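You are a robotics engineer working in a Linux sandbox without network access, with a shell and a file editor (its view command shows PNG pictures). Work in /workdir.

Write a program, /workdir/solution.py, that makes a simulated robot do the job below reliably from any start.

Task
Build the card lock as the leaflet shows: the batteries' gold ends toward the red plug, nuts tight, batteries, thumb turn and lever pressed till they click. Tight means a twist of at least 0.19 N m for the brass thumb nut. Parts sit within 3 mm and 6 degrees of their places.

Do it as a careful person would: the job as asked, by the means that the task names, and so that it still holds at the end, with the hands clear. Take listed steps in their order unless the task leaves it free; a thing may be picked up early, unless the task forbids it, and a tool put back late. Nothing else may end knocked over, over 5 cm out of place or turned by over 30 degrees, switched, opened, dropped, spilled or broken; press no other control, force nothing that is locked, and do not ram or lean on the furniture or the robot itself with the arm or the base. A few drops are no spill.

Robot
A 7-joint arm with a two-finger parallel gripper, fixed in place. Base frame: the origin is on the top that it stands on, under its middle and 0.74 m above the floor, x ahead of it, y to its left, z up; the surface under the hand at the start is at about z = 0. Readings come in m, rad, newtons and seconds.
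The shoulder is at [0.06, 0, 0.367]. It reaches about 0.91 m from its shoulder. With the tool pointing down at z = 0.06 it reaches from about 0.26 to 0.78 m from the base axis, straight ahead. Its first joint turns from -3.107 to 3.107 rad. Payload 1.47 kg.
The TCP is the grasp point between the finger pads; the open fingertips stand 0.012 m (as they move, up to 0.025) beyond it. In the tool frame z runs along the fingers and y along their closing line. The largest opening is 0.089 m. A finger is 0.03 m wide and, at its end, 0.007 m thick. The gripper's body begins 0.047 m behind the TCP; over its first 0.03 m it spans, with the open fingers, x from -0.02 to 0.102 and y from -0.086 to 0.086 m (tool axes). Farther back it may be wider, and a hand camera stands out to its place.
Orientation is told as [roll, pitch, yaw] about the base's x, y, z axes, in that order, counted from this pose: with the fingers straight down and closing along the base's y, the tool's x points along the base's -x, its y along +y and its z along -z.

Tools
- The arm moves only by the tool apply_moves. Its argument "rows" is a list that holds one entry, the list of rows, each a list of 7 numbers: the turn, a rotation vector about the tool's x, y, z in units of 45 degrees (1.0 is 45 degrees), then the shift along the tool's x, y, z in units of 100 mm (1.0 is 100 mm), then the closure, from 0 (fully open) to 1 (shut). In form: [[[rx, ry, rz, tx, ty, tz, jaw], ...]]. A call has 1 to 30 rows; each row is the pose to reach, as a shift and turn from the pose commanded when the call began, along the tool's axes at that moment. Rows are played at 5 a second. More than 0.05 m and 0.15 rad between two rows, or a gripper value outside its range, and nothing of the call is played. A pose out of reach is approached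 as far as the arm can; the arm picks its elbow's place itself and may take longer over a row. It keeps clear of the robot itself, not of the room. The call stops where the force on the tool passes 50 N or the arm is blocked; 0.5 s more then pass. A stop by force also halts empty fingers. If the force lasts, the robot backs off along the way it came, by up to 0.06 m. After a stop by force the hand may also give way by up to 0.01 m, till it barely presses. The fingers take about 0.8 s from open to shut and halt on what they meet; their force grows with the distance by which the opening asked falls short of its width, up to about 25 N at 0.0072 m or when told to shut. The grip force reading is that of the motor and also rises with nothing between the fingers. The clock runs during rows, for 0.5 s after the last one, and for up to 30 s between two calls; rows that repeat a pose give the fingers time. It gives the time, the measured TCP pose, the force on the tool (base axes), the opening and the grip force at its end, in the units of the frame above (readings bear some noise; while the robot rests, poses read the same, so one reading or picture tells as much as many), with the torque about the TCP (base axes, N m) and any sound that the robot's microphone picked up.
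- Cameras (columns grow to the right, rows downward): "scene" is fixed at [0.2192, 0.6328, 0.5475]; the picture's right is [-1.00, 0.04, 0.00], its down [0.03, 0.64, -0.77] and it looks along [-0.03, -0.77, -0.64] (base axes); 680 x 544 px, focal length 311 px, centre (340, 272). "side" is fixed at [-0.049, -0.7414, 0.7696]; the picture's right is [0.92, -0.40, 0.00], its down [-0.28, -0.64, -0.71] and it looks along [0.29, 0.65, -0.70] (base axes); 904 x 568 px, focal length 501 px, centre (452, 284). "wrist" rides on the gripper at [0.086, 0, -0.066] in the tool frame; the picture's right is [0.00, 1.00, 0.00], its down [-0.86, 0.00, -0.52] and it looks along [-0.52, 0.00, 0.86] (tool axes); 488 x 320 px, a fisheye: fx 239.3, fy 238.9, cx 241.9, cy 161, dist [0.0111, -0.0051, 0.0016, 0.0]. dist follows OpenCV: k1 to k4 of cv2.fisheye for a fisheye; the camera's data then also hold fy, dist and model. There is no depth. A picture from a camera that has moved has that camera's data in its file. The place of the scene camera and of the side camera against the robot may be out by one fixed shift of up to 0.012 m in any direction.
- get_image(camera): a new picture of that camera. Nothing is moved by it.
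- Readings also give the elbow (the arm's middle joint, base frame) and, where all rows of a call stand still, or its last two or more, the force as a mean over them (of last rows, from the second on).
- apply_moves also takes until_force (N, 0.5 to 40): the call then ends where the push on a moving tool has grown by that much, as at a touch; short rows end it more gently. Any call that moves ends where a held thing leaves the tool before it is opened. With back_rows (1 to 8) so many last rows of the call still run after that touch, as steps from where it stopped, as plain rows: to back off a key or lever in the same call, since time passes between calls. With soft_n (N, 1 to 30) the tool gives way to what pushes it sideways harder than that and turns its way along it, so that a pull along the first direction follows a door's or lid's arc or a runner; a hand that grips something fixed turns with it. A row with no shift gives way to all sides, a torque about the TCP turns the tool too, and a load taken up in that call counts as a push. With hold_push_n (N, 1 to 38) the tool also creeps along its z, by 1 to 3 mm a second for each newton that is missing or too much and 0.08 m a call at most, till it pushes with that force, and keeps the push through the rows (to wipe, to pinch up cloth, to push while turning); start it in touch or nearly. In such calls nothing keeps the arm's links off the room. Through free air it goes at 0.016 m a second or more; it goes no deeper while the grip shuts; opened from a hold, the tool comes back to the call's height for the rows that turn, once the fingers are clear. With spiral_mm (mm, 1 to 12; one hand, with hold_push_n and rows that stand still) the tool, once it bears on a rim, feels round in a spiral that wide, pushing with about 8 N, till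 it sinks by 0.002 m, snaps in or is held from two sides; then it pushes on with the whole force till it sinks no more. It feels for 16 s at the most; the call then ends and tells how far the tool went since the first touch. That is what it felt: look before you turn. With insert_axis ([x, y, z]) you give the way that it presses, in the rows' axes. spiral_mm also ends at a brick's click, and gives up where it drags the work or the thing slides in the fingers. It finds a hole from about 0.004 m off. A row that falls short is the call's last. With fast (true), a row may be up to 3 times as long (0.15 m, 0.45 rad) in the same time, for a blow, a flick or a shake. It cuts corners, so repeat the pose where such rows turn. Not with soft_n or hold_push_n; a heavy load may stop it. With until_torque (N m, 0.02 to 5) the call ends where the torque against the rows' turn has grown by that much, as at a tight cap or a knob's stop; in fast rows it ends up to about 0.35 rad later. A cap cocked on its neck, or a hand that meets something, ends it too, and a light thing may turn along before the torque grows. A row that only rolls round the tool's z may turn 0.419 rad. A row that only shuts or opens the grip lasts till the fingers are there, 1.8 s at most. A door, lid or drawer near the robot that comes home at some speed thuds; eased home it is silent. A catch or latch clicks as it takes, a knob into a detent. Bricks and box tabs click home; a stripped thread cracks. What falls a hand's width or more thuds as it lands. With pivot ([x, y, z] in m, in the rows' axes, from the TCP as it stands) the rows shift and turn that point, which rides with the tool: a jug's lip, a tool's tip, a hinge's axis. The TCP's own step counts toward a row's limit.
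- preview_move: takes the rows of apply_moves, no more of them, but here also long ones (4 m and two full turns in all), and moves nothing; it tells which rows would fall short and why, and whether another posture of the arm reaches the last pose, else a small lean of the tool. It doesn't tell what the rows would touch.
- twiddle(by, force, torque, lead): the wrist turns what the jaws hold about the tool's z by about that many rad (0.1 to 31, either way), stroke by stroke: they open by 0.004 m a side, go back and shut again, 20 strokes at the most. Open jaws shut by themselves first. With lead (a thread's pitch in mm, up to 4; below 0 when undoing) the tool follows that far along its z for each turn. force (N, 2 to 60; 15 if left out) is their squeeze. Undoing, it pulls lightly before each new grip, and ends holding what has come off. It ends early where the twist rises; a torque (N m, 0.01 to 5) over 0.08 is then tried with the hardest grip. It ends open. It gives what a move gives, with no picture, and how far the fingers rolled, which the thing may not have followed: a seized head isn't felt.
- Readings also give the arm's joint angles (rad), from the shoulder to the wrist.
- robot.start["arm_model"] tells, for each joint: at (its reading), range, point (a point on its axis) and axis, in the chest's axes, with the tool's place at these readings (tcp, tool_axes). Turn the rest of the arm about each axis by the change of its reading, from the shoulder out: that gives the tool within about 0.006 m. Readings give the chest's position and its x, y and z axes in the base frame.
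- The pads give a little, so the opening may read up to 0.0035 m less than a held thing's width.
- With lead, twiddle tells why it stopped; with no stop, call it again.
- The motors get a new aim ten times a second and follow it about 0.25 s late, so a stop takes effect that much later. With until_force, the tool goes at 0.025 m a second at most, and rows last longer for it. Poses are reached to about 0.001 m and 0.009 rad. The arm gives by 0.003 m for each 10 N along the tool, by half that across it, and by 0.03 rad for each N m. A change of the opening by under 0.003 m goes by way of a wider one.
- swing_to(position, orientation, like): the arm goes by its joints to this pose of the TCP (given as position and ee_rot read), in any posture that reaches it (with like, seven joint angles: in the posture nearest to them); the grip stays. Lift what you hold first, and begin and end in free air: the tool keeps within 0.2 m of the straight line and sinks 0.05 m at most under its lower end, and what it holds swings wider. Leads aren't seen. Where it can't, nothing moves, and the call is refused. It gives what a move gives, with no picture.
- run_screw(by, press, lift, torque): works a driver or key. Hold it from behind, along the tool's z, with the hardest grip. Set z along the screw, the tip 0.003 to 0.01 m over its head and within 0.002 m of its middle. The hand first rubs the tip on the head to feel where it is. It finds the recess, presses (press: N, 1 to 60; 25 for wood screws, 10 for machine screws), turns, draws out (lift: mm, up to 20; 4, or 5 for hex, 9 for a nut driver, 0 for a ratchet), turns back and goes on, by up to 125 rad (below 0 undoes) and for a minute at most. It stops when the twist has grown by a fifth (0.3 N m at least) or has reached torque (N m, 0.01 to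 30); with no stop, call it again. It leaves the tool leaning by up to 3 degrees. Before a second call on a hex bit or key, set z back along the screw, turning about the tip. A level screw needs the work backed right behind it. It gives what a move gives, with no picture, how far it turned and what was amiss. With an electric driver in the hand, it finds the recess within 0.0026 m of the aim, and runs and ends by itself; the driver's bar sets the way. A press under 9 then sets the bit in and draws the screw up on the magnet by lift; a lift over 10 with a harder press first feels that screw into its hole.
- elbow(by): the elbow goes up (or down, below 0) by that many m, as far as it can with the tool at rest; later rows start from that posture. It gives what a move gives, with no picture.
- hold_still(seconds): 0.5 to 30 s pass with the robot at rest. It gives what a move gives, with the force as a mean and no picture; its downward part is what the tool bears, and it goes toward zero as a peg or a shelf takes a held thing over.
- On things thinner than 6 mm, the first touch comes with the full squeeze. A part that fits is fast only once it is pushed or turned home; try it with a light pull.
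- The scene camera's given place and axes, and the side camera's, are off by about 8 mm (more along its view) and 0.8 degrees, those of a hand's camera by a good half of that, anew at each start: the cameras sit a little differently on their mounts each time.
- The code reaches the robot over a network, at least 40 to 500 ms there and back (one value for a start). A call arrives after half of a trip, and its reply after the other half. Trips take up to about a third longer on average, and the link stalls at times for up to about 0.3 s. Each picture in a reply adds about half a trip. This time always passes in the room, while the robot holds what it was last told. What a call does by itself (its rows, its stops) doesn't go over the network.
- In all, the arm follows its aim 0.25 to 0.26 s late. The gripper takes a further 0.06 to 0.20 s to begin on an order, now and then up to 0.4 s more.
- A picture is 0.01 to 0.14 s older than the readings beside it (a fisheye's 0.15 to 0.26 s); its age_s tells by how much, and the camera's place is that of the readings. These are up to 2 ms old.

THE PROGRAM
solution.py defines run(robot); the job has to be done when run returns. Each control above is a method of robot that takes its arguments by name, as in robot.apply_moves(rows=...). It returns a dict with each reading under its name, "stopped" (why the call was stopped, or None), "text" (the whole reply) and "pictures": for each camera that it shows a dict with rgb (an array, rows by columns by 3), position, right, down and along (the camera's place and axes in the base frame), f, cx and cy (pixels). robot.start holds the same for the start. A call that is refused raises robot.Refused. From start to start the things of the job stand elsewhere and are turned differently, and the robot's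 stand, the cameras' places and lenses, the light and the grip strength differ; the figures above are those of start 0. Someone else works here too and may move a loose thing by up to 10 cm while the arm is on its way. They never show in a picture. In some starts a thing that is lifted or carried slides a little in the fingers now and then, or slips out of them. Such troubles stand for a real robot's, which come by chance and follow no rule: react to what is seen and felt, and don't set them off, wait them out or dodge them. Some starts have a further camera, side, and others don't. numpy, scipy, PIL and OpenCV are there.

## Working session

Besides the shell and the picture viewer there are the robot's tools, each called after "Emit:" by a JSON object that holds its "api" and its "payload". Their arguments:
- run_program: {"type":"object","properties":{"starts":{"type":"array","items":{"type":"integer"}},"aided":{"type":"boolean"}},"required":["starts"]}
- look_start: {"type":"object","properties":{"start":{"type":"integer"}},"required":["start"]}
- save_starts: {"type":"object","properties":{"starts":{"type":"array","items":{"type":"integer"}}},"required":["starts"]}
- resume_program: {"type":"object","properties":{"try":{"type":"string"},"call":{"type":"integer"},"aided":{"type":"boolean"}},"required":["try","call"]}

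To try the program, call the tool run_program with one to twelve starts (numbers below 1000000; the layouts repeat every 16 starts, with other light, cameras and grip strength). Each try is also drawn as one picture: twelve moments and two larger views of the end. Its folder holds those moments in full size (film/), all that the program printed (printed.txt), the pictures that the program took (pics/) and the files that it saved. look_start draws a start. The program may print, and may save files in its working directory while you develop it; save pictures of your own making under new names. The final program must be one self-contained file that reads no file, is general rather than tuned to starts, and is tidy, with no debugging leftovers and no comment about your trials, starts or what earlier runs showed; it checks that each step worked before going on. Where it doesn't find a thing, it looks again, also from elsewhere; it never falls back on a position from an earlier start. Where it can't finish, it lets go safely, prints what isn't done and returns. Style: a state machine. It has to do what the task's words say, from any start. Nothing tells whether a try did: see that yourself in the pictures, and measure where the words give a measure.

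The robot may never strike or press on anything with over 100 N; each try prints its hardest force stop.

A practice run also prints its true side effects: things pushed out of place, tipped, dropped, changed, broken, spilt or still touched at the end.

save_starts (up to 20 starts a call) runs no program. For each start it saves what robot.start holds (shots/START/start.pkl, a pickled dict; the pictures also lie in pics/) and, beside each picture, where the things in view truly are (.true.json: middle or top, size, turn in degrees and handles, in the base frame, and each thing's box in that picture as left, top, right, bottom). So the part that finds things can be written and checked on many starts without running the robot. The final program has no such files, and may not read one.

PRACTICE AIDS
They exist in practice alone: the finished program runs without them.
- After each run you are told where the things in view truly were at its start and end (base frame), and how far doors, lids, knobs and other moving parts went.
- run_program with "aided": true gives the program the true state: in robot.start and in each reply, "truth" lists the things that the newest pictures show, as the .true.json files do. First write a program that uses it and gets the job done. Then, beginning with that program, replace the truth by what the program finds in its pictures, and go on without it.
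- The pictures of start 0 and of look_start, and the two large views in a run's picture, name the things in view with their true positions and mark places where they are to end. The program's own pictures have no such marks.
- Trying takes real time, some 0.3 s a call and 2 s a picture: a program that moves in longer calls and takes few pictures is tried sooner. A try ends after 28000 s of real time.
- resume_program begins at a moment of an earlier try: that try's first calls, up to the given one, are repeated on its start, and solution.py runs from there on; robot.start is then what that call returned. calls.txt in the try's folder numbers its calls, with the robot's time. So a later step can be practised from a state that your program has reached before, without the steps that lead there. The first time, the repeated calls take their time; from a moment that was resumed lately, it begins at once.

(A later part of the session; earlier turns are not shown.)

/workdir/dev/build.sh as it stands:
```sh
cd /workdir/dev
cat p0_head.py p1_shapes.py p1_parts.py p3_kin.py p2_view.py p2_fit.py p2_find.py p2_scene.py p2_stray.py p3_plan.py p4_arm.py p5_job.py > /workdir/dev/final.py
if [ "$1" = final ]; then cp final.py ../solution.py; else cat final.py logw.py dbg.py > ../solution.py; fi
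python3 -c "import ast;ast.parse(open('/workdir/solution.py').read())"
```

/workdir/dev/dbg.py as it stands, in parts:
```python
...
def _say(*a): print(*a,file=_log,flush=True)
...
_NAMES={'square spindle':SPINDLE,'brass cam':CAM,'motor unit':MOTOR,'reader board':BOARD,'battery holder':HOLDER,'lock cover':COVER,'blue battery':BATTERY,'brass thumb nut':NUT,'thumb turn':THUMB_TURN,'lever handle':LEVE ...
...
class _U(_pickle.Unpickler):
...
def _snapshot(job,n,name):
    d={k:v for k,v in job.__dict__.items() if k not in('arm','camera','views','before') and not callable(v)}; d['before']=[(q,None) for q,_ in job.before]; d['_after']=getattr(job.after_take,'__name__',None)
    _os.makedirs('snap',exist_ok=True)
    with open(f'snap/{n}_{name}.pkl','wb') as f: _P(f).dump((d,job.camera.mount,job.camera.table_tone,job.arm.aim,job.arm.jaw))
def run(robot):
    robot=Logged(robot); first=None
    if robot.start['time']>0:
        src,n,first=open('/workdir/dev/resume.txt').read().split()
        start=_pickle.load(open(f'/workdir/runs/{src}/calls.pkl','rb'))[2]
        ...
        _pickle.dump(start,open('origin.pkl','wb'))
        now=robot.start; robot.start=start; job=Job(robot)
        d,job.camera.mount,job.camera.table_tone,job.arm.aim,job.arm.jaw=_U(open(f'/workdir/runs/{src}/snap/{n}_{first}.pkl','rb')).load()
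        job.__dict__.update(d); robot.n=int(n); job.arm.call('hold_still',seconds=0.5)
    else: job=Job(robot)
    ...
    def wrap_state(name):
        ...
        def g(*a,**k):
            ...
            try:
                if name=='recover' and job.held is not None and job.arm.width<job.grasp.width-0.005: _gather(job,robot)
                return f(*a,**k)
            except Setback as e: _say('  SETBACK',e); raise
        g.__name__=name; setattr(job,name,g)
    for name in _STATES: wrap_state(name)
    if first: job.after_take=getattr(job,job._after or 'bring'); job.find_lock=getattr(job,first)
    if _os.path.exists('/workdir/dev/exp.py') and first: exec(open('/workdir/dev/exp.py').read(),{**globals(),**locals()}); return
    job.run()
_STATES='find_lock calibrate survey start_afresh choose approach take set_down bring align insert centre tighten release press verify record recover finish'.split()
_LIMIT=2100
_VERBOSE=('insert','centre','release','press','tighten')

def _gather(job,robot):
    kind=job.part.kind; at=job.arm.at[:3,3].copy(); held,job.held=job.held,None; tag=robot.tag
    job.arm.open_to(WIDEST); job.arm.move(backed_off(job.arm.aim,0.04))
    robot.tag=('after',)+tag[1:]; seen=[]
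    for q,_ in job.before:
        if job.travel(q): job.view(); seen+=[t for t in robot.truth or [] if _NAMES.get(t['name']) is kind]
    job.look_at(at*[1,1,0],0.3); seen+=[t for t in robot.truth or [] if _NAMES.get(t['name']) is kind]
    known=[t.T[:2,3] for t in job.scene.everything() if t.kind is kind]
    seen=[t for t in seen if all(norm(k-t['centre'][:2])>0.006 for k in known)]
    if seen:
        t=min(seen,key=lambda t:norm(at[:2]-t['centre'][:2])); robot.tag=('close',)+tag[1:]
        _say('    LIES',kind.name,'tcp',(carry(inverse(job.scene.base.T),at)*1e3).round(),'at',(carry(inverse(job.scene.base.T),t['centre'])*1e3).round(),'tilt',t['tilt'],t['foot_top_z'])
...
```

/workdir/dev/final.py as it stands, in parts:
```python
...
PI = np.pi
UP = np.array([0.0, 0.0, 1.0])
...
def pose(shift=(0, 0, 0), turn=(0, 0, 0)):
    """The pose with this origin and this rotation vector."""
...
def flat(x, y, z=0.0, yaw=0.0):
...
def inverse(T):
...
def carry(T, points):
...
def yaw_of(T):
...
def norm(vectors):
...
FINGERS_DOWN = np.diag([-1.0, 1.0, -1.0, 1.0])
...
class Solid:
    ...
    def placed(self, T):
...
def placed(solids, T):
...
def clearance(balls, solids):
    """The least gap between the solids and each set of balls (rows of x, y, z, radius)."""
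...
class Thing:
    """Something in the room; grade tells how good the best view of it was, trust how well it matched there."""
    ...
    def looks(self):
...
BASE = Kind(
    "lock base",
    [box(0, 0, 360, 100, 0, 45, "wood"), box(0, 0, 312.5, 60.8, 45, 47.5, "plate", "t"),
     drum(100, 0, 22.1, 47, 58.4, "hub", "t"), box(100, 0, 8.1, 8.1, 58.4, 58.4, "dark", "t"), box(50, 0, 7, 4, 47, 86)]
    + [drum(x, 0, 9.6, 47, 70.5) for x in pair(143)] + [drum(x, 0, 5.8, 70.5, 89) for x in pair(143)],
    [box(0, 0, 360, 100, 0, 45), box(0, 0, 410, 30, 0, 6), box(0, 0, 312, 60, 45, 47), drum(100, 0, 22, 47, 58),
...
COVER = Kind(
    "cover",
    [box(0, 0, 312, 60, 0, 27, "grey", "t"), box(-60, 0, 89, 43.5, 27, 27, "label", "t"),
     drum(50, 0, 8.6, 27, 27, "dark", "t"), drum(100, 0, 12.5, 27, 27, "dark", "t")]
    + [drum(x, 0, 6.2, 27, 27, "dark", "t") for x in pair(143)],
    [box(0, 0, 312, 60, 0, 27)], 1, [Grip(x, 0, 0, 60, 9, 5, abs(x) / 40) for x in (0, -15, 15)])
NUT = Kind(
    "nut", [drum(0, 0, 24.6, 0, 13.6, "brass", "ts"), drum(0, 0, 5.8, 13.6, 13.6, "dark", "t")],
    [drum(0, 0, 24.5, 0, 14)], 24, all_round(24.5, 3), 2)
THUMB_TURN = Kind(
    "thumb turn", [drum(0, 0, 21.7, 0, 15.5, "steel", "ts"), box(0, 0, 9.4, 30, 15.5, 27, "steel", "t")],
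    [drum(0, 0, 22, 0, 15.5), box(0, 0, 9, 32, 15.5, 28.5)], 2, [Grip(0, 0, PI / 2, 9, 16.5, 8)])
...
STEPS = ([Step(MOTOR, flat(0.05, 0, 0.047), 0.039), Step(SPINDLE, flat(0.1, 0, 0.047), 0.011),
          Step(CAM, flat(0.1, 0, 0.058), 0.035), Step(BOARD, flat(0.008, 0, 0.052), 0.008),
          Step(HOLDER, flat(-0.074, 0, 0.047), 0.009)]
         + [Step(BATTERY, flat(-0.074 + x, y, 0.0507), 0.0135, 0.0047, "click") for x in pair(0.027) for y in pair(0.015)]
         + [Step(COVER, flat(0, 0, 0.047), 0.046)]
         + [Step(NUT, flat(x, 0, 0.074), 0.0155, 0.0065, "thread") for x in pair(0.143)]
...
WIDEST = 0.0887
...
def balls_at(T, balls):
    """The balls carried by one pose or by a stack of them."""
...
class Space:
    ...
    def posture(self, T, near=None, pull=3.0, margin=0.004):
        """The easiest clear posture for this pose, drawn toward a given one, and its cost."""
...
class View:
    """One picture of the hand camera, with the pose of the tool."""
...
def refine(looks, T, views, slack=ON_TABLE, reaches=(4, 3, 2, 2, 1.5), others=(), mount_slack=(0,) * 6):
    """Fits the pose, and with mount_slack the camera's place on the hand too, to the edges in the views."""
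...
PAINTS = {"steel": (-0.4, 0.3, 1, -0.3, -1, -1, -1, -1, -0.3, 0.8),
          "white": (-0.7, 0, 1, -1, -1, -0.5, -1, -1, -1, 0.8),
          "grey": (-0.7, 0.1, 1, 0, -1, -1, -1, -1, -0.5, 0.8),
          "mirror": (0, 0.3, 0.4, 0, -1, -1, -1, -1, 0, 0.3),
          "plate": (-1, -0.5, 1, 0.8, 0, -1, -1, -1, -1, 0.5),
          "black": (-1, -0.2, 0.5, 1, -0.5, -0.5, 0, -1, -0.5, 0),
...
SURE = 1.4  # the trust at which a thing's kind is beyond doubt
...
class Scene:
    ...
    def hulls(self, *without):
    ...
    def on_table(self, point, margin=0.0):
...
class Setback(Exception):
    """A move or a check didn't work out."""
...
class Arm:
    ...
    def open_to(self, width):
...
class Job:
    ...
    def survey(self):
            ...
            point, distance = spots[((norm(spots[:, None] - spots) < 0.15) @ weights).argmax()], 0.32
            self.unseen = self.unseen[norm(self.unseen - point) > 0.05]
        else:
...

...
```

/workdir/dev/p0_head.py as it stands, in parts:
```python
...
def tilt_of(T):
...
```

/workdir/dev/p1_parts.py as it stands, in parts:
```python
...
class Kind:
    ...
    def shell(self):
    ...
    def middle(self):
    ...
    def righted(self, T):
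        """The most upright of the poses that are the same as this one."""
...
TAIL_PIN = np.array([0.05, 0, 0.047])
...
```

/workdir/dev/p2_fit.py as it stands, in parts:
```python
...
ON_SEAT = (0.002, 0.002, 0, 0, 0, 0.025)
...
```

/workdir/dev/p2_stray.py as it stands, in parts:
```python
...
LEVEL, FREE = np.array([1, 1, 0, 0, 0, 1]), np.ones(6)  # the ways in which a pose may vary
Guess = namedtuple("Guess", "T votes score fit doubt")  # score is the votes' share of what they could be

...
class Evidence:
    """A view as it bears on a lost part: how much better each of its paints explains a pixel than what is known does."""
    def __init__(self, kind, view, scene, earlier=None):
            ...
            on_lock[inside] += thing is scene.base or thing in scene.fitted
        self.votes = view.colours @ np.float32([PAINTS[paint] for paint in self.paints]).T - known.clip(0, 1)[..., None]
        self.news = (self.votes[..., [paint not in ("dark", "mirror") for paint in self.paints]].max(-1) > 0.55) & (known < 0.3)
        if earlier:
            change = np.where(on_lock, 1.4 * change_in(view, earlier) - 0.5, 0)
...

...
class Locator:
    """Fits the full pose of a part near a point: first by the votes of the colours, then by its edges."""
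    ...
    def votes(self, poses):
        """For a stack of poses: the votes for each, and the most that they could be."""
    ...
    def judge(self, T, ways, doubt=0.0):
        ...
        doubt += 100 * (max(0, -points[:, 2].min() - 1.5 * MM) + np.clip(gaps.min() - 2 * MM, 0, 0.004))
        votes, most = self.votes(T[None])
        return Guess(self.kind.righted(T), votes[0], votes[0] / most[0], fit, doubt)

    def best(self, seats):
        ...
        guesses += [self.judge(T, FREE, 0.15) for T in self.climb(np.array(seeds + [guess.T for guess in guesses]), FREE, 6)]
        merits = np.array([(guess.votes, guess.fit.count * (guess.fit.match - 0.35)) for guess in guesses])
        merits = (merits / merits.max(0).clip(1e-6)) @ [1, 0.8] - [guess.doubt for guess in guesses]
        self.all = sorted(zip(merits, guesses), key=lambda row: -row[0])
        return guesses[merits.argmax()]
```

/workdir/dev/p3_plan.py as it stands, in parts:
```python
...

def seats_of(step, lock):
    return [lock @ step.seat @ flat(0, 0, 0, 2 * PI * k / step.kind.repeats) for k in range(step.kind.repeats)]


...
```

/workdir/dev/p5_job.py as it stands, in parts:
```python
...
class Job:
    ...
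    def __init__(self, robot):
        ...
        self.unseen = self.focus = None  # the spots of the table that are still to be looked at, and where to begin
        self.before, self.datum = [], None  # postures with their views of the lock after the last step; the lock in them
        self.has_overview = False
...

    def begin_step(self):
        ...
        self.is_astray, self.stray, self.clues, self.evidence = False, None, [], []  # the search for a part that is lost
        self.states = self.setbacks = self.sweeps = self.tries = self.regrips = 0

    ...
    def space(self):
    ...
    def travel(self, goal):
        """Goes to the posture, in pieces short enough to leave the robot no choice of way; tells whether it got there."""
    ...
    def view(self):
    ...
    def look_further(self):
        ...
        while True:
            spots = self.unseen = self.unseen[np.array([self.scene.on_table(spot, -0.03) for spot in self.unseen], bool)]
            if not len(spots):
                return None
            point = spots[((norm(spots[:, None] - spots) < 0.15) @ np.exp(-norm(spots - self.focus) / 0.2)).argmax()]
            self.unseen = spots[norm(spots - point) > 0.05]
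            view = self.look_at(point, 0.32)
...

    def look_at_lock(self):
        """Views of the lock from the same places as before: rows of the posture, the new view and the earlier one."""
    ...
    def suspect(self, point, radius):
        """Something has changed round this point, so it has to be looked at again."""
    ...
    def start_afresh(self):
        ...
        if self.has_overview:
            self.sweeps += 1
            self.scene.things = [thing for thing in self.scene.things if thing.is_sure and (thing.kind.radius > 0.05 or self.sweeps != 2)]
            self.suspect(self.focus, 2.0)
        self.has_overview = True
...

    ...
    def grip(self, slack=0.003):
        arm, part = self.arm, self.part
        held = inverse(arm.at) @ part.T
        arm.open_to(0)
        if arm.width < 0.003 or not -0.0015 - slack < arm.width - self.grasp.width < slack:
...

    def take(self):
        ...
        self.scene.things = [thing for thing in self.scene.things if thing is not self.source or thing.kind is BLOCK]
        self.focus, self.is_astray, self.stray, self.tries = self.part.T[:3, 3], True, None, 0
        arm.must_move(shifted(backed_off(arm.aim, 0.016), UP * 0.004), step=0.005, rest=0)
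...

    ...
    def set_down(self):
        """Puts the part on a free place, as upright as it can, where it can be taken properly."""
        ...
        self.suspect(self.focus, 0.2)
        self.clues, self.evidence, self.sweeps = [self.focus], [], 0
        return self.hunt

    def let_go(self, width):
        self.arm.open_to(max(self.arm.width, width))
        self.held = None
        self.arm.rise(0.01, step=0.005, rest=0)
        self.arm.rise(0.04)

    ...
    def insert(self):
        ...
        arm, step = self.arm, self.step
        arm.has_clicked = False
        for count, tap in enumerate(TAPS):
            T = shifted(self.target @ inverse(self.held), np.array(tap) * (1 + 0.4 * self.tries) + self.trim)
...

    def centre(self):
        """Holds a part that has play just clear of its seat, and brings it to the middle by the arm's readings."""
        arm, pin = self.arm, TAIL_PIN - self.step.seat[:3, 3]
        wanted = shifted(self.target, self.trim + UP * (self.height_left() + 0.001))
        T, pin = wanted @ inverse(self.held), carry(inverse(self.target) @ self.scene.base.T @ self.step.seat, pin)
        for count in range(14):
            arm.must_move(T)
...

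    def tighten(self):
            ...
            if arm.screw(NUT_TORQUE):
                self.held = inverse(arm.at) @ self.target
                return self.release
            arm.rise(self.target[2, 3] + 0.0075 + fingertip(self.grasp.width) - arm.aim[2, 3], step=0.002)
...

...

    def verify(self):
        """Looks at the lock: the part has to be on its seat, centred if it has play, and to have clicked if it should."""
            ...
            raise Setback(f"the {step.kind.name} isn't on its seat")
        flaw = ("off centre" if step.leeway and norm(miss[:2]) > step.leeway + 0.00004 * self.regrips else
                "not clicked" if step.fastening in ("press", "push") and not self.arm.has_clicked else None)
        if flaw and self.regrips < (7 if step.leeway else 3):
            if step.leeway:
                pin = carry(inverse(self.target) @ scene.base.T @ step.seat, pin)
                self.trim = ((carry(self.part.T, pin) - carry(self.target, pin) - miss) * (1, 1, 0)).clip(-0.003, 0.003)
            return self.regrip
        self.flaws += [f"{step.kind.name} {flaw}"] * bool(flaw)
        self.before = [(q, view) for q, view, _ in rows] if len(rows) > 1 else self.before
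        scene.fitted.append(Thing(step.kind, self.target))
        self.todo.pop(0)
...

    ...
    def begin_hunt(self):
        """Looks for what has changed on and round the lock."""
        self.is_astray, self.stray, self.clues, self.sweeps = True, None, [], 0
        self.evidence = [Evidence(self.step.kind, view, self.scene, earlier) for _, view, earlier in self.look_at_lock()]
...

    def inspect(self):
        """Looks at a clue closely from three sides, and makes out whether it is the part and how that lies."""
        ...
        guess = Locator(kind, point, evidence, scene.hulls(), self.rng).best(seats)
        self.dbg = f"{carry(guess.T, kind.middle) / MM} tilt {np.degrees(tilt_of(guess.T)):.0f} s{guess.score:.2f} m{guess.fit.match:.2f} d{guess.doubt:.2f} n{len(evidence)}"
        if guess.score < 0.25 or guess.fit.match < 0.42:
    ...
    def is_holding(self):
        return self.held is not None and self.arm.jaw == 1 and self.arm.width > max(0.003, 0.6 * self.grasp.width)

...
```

```bash
cd /workdir; cat > dev/ed.py <<'E'
import os; os.chdir('/workdir/dev')
def sub(f,a,b,n=1):
    s=open(f).read(); assert s.count(a)>=1,(f,a); open(f,'w').write(s.replace(a,b) if n==0 else s.replace(a,b,n))
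def between(f,a,b,new):
    s=open(f).read(); i=s.index(a); j=s.index(b,i) if b else len(s); open(f,'w').write(s[:i]+new+s[j:])
E
python3 - <<'E'
exec(open('/workdir/dev/ed.py').read())
f='p5_job.py'
sub(f,'''        self.before, self.datum = [], None''','''        self.views = []  # the first views of the room
        self.before, self.datum = [], None''')
sub(f,"self.states = self.setbacks = self.sweeps = self.tries","self.states = self.setbacks = self.sweeps = self.hunts = self.tries")
sub(f,'''            spots = self.unseen = self.unseen[np.array([self.scene.on_table(spot, -0.03) for spot in self.unseen], bool)]
''','''            spots = self.unseen[np.array([self.scene.on_table(spot) for spot in self.unseen], bool)]
''')
sub(f,"self.unseen = spots[norm(spots - point) > 0.05]","self.unseen = self.unseen[norm(self.unseen - point) > 0.05]")
sub(f,'''        held = inverse(arm.at) @ part.T
        arm.open_to(0)''','''        held, arm.has_clicked = inverse(arm.at) @ part.T, False
        arm.open_to(0)''')
sub(f,"        arm.has_clicked = False\n        for count, tap","        for count, tap")
sub(f,"self.stray, self.tries = self.part.T[:3, 3], True, None, 0","self.stray = self.part.T[:3, 3], True, None\n        self.tries = self.hunts = 0")
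sub(f,"self.clues, self.evidence, self.sweeps = [self.focus], [], 0","self.clues, self.evidence = [self.focus], []")
sub(f,'''        arm, pin = self.arm, TAIL_PIN - self.step.seat[:3, 3]
''','''        arm, pin = self.arm, pin_of(self.step)
''')
sub(f,"        T, pin = wanted @ inverse(self.held), carry(inverse(self.target) @ self.scene.base.T @ self.step.seat, pin)\n","        T = wanted @ inverse(self.held)\n")
sub(f,"                self.held = inverse(arm.at) @ self.target\n","")
between(f,"    def verify(self)","        flaw = (",'''    def measure_seat(self, rows):
        """How surely the views show the part on its seat, and how far off it lies there."""
        step, scene = self.step, self.scene
        seat, is_cover = self.datum @ step.seat, step.kind is COVER
        fit = refine(step.kind.looks[:2] if is_cover else step.kind.looks, seat, [view for _, view, _ in rows],
                     np.add(ON_SEAT, (0, 0, 0.001 * (not is_cover), 0, 0, 0)), (4, 3, 2, 1.5, 1.5),
                     placed(BASE.looks[4:], self.datum) * bool(step.seat[2, 3] < 0.07))
        evidence = [Evidence(step.kind, view, scene, earlier) for _, view, earlier in rows]
        guess = Locator(step.kind, seat[:3, 3], evidence, scene.hulls(), self.rng).weigh(fit.T, fit)
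        return guess.certainty, carry(fit.T, pin_of(step)) - carry(seat, pin_of(step))

    def verify(self):
        """Looks at the lock: the part has to be on its seat, centred if it has play, and to have clicked if it should."""
        step, rows = self.step, self.look_at_lock()
        if len(rows) < 2:
            raise Setback("the lock can't be viewed")
        certainty, miss = self.measure_seat(rows)
        if certainty < 0.56 or abs(miss).max() > 0.0035:
            raise Setback(f"the {step.kind.name} isn't on its seat")
''')
between(f,"            if step.leeway:\n                pin =","            return self.regrip",'''            believed = carry(self.part.T, pin_of(step)) - carry(self.target, pin_of(step))
            self.trim = (believed - miss).clip(-0.003, 0.003) * (1, 1, 0) * bool(step.leeway)
''')
sub(f,'''for q, view, _ in rows] if len(rows) > 1 else self.before
        scene.fitted''','''for q, view, _ in rows]
        self.scene.fitted''')
sub(f,"self.is_astray, self.stray, self.clues, self.sweeps = True, None, [], 0","self.is_astray, self.stray, self.clues = True, None, []")
between(f,"        self.sweeps += 1\n        if self.sweeps > 1:\n            self.scene.things = [thing for thing in self.scene.things if thing.trust","    def inspect",'''        self.hunts += 1
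        if self.hunts > 1:
            self.scene.things = [thing for thing in self.scene.things if thing.trust >= SURE and thing.kind is not self.step.kind]
        self.suspect(self.focus, 2.0)
        return self.begin_hunt if self.hunts < 3 else self.finish

''')
between(f,"        self.dbg = f\"{carry(guess.T","            return self.hunt\n        T = flat","        if guess.certainty < 0.52:\n")
sub(f,"self.arm.jaw == 1 and self.arm.width > max(0.003, 0.6 * self.grasp.width)","self.arm.jaw == 1 and abs(self.arm.width / self.grasp.width - 1) < 0.4")
sub(f,'''        self.held = None
        if self.source in''','''        self.held, self.focus = None, arm.at[:3, 3] * (1, 1, 0)
        if self.source in''')
f='p3_plan.py'
sub(f,"def seats_of",'''def pin_of(step):
    """The point of a part that has to be centred, in its own frame."""
    return (TAIL_PIN - step.seat[:3, 3]) * bool(step.leeway)


def seats_of''')
f='p2_stray.py'
sub(f,'''"T votes score fit doubt")  # score is the votes' share of what they could be''','''"T votes edges certainty doubt")  # the edges are those that the views show, less those they don't''')
sub(f,'''        votes, most = self.votes(T[None])
        return Guess(self.kind.righted(T), votes[0], votes[0] / most[0], fit, doubt)
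''','''        return self.weigh(T, fit, doubt)

    def weigh(self, T, fit, doubt=0.0):
        (votes,), (most,) = self.votes(T[None])
        return Guess(self.kind.righted(T), votes, fit.count * (fit.match - 0.35), fit.match + 0.2 * np.clip(votes / most, -1, 1), doubt)
''')
sub(f,"(guess.votes, guess.fit.count * (guess.fit.match - 0.35))","(guess.votes, guess.edges)")
sub(f,"        self.all = sorted(zip(merits, guesses), key=lambda row: -row[0])\n","")
sub(f,'''        self.votes = view.colours @ np.float32([PAINTS[paint] for paint in self.paints]).T - known.clip(0, 1)[..., None]
''','''        self.votes = view.colours @ np.float32([PAINTS[paint] for paint in self.paints]).T
        self.votes -= self.votes.clip(0) * known.clip(0, 1)[..., None]
''')
f='dbg.py'
sub(f,"if k not in('arm','camera','views','before')","if k not in('arm','camera','views','before','evidence')")
sub(f,"d['before']=[(q,None) for q,_ in job.before];","d['before']=[(q,v and (v.rgb,v.tool)) for q,v in job.before] if name in('recover','survey','begin_hunt') else [(q,None) for q,_ in job.before];")
sub(f,"        job.__dict__.update(d); robot.n","        d['before']=[(q,v and View(job.camera,*v,WIDEST)) for q,v in d['before']]; job.__dict__.update(d); robot.n")
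sub(f,'''            try:
                if name=='recover' and job.held is not None and job.arm.width<job.grasp.width-0.005: _gather(job,robot)
                return f(*a,**k)
''','''            try:
                if name in('approach','set_down') and job.after_take==job.set_down: _say('    pinch',f'w{job.grasp.width*1e3:.0f} cost {job.grasp.cost:.1f} lean',np.degrees([tilt_of(job.source.T@job.grasp.hold@FINGERS_DOWN),tilt_of(job.grasp.landing@job.grasp.hold@FINGERS_DOWN)]).round(),'lands',np.degrees(tilt_of(job.step.kind.righted(job.grasp.landing))).round())
                return (_HOOK(job,robot,name) if _HOOK else None) or f(*a,**k)
''')
sub(f,"    for name in _STATES: wrap_state(name)\n",'''    for name in _STATES: wrap_state(name)
    ms=job.measure_seat
    def measured(rows):
        c,m=ms(rows); _say('    seat',f'{c:.2f}',job.datum[:3,:3].T@m*1e3,'click',job.arm.has_clicked)
        if job.step.kind in(NUT,THUMB_TURN):
            fit=refine(COVER.looks[:2],job.datum@flat(0,0,.047),[v for _,v,_ in rows],ON_SEAT,(3,2,1.5,1.5)); _say('    cover',(carry(inverse(job.datum)@fit.T,(.05,0,0))[:2]-(.05,0))*1e3)
        return c,m
    job.measure_seat=measured
    best,weigh=Locator.best,Locator.weigh
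    def _weigh(L,*a): g=weigh(L,*a); L.__dict__.setdefault('log',[]).append(g); return g
    def _best(L,seats):
        g=best(L,seats); c=carry(g.T,L.kind.middle); B=inverse(job.scene.base.T); d=lambda g:f'[{np.degrees(tilt_of(g.T)):.0f}d v{g.votes*1e6:.0f} e{g.edges:.0f} c{g.certainty:.2f} d{g.doubt:.2f}]'
        tr=[t for t in robot.truth or [] if _NAMES.get(t['name']) is L.kind]; t=min(tr,key=lambda t:norm(L.point-t['centre']),default=None)
        other=max([h for h in L.log if abs(tilt_of(h.T)-tilt_of(g.T))>0.3],key=lambda h:h.votes/max(abs(g.votes),1e-6)+.8*h.edges/max(abs(g.edges),1)-h.doubt,default=None)
        lo,hi=carry(g.T,L.kind.shell.points).min(0),carry(g.T,L.kind.shell.points).max(0)
        _say('    found',d(g),(carry(B,c)*1e3).round(),'n',len(L.evidence),'next',other and d(other),'TRUE' if t else '',t and (t['tilt'],((lo+hi)/2-t['centre']).round(4)*1e3))
        return g
    Locator.best,Locator.weigh=_best,_weigh
''')
between(f,"_STATES=",None,'''_STATES='find_lock calibrate record survey start_afresh choose approach take set_down bring align lower insert centre tighten release press verify regrip begin_hunt hunt inspect recover finish'.split()
_LIMIT=2600
_VERBOSE=('insert','centre','release','press','tighten','regrip')
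_HOOK=None
''')
sub('build.sh','cat final.py logw.py dbg.py > ../solution.py','cat final.py logw.py dbg.py $1 > ../solution.py')
E
cat > dev/drops.py <<'E'

# dev only: takes each part in turn, lets it fall, and has the job recover it up to the point of carrying it to its seat
_LIMIT=1900
def _HOOK(job,robot,name,st={}):
    arm=job.arm
    if name=='survey' and job.has_overview and not st:
        st['rng']=rng=np.random.default_rng(int(abs(job.scene.base.T[0,3])*1e7)%100000); order=[STEPS[i] for i in (0,1,2,3,4,5,9,10,12,13)]
        job.todo=[order[i] for i in rng.permutation(10)]; job.todo.sort(key=lambda s:s.kind is COVER); st['dropped']=False; job.begin_step()
    if name=='finish' and len(job.todo)>1:
        _say('  GAVE UP',job.step.kind.name); print('gave up',job.step.kind.name); job.todo.pop(0); job.begin_step(); job.held=None; st['dropped']=False; return job.survey
    if name=='bring' and st['dropped']:
        _say('  RECOVERED',job.step.kind.name); print('recovered',job.step.kind.name)
        job.set_down(); job.scene.things.append(Thing(job.step.kind,flat(*(job.focus-0)[:2],0,yaw_of(arm.at@inverse(job.grasp.hold)))@flat(*-job.step.kind.middle[:2]),3.0,1.6))
        job.todo.pop(0); job.begin_step(); st['dropped']=False
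        if not job.todo: return job.finish
        job.before=[(q,v) for q,v,_ in job.look_at_lock()]
        return job.survey
    if name=='bring':
        rng=st['rng']; kind=job.step.kind
        for _ in range(200):
            over=rng.random()<0.4 and kind is not COVER
            p=carry(job.scene.base.T,(rng.uniform(-.17,.17),rng.uniform(-.05,.05),rng.uniform(.11,.14))) if over else carry(flat(.06,0,0,rng.uniform(-1.2,1.2)),(rng.uniform(.28,.55),0,rng.uniform(.07,.15)))
            if not job.scene.on_table(p,0.2): continue
            T=flat(*p,rng.uniform(-PI,PI))@pose(turn=np.r_[rng.normal(0,0.45 if kind is not COVER else .1,2),0])@FINGERS_DOWN
            sp=job.space()
            if clearance(balls_at(T,sp.balls),sp.solids)<0.024 or tilt_of(T@FINGERS_DOWN)>1.0: continue
            q,cost=sp.posture(T,arm.q,0.3,0.03)
            if cost<2 and job.travel(q): break
        st['dropped']=True; _say('  DROP',kind.name,(carry(inverse(job.scene.base.T),arm.at[:3,3])*1e3).round(),np.degrees(tilt_of(arm.at@FINGERS_DOWN)).round())
        arm.open_to(job.grasp.width+0.012); job.focus=arm.at[:3,3]
        raise Setback('dropped on purpose')
E
bash dev/build.sh; cd dev; python3 - <<'E'
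exec(open('/workdir/dev/sn.py').read())
import pyflakes
E
python3 -m pyflakes final.py 2>&1 | head
```

```text
python3.13: No module named pyflakes
Traceback (most recent call last):
  File "<stdin>", line 2, in <module>
ModuleNotFoundError: No module named 'pyflakes'
```

```bash
cd /workdir; ls; ls dev | head -100; wc -l dev/p*.py
```

```text
dev
old
pics
runs
shots
solution.py
start0
v
base16.pkl
build.sh
cal.pkl
cal2.pkl
dbg.py
dims.py
drops.py
ds.py
e1.py
e2.py
e3.py
e4.py
e5.py
e6.py
e7.py
e8.py
ed.py
ev18.sh
final.py
fit0.py
k0.py
k1.py
k2.py
k3.py
k4.py
k5.py
layouts.pkl
ld.py
lib0.py
logw.py
mkcal.py
p0_head.py
p1_parts.py
p1_shapes.py
p2_find.py
p2_fit.py
p2_scene.py
p2_stray.py
p2_view.py
p3_kin.py
p3_plan.py
p4_arm.py
p5_job.py
resume.txt
rp.py
sn.py
t1.py
t10.py
t11.py
t12.py
t13.py
t14.py
t15.py
t16.py
t17.py
t18.py
t19.py
t2.py
t20.py
t21.py
t22.py
t23.py
t3.py
t30.py
t31.py
t32.py
t33.py
t34.py
t35.py
t36.py
t37.py
t38.py
t39.py
t4.py
t40.py
t41.py
t42.py
t5.py
t50.py
t51.py
t52.py
t6.py
t60.py
t61.py
t62.py
t63.py
t64.py
t65.py
t66.py
t67.py
t68.py
t7.py
t70.py
t71.py
t72.py
t73.py
t8.py
t9.py
tones.pkl
tw.py
    96 dev/p0_head.py
   166 dev/p1_parts.py
   142 dev/p1_shapes.py
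   126 dev/p2_find.py
    66 dev/p2_fit.py
   192 dev/p2_scene.py
   128 dev/p2_stray.py
    89 dev/p2_view.py
   204 dev/p3_kin.py
   164 dev/p3_plan.py
    95 dev/p4_arm.py
   593 dev/p5_job.py
  2061 total
```

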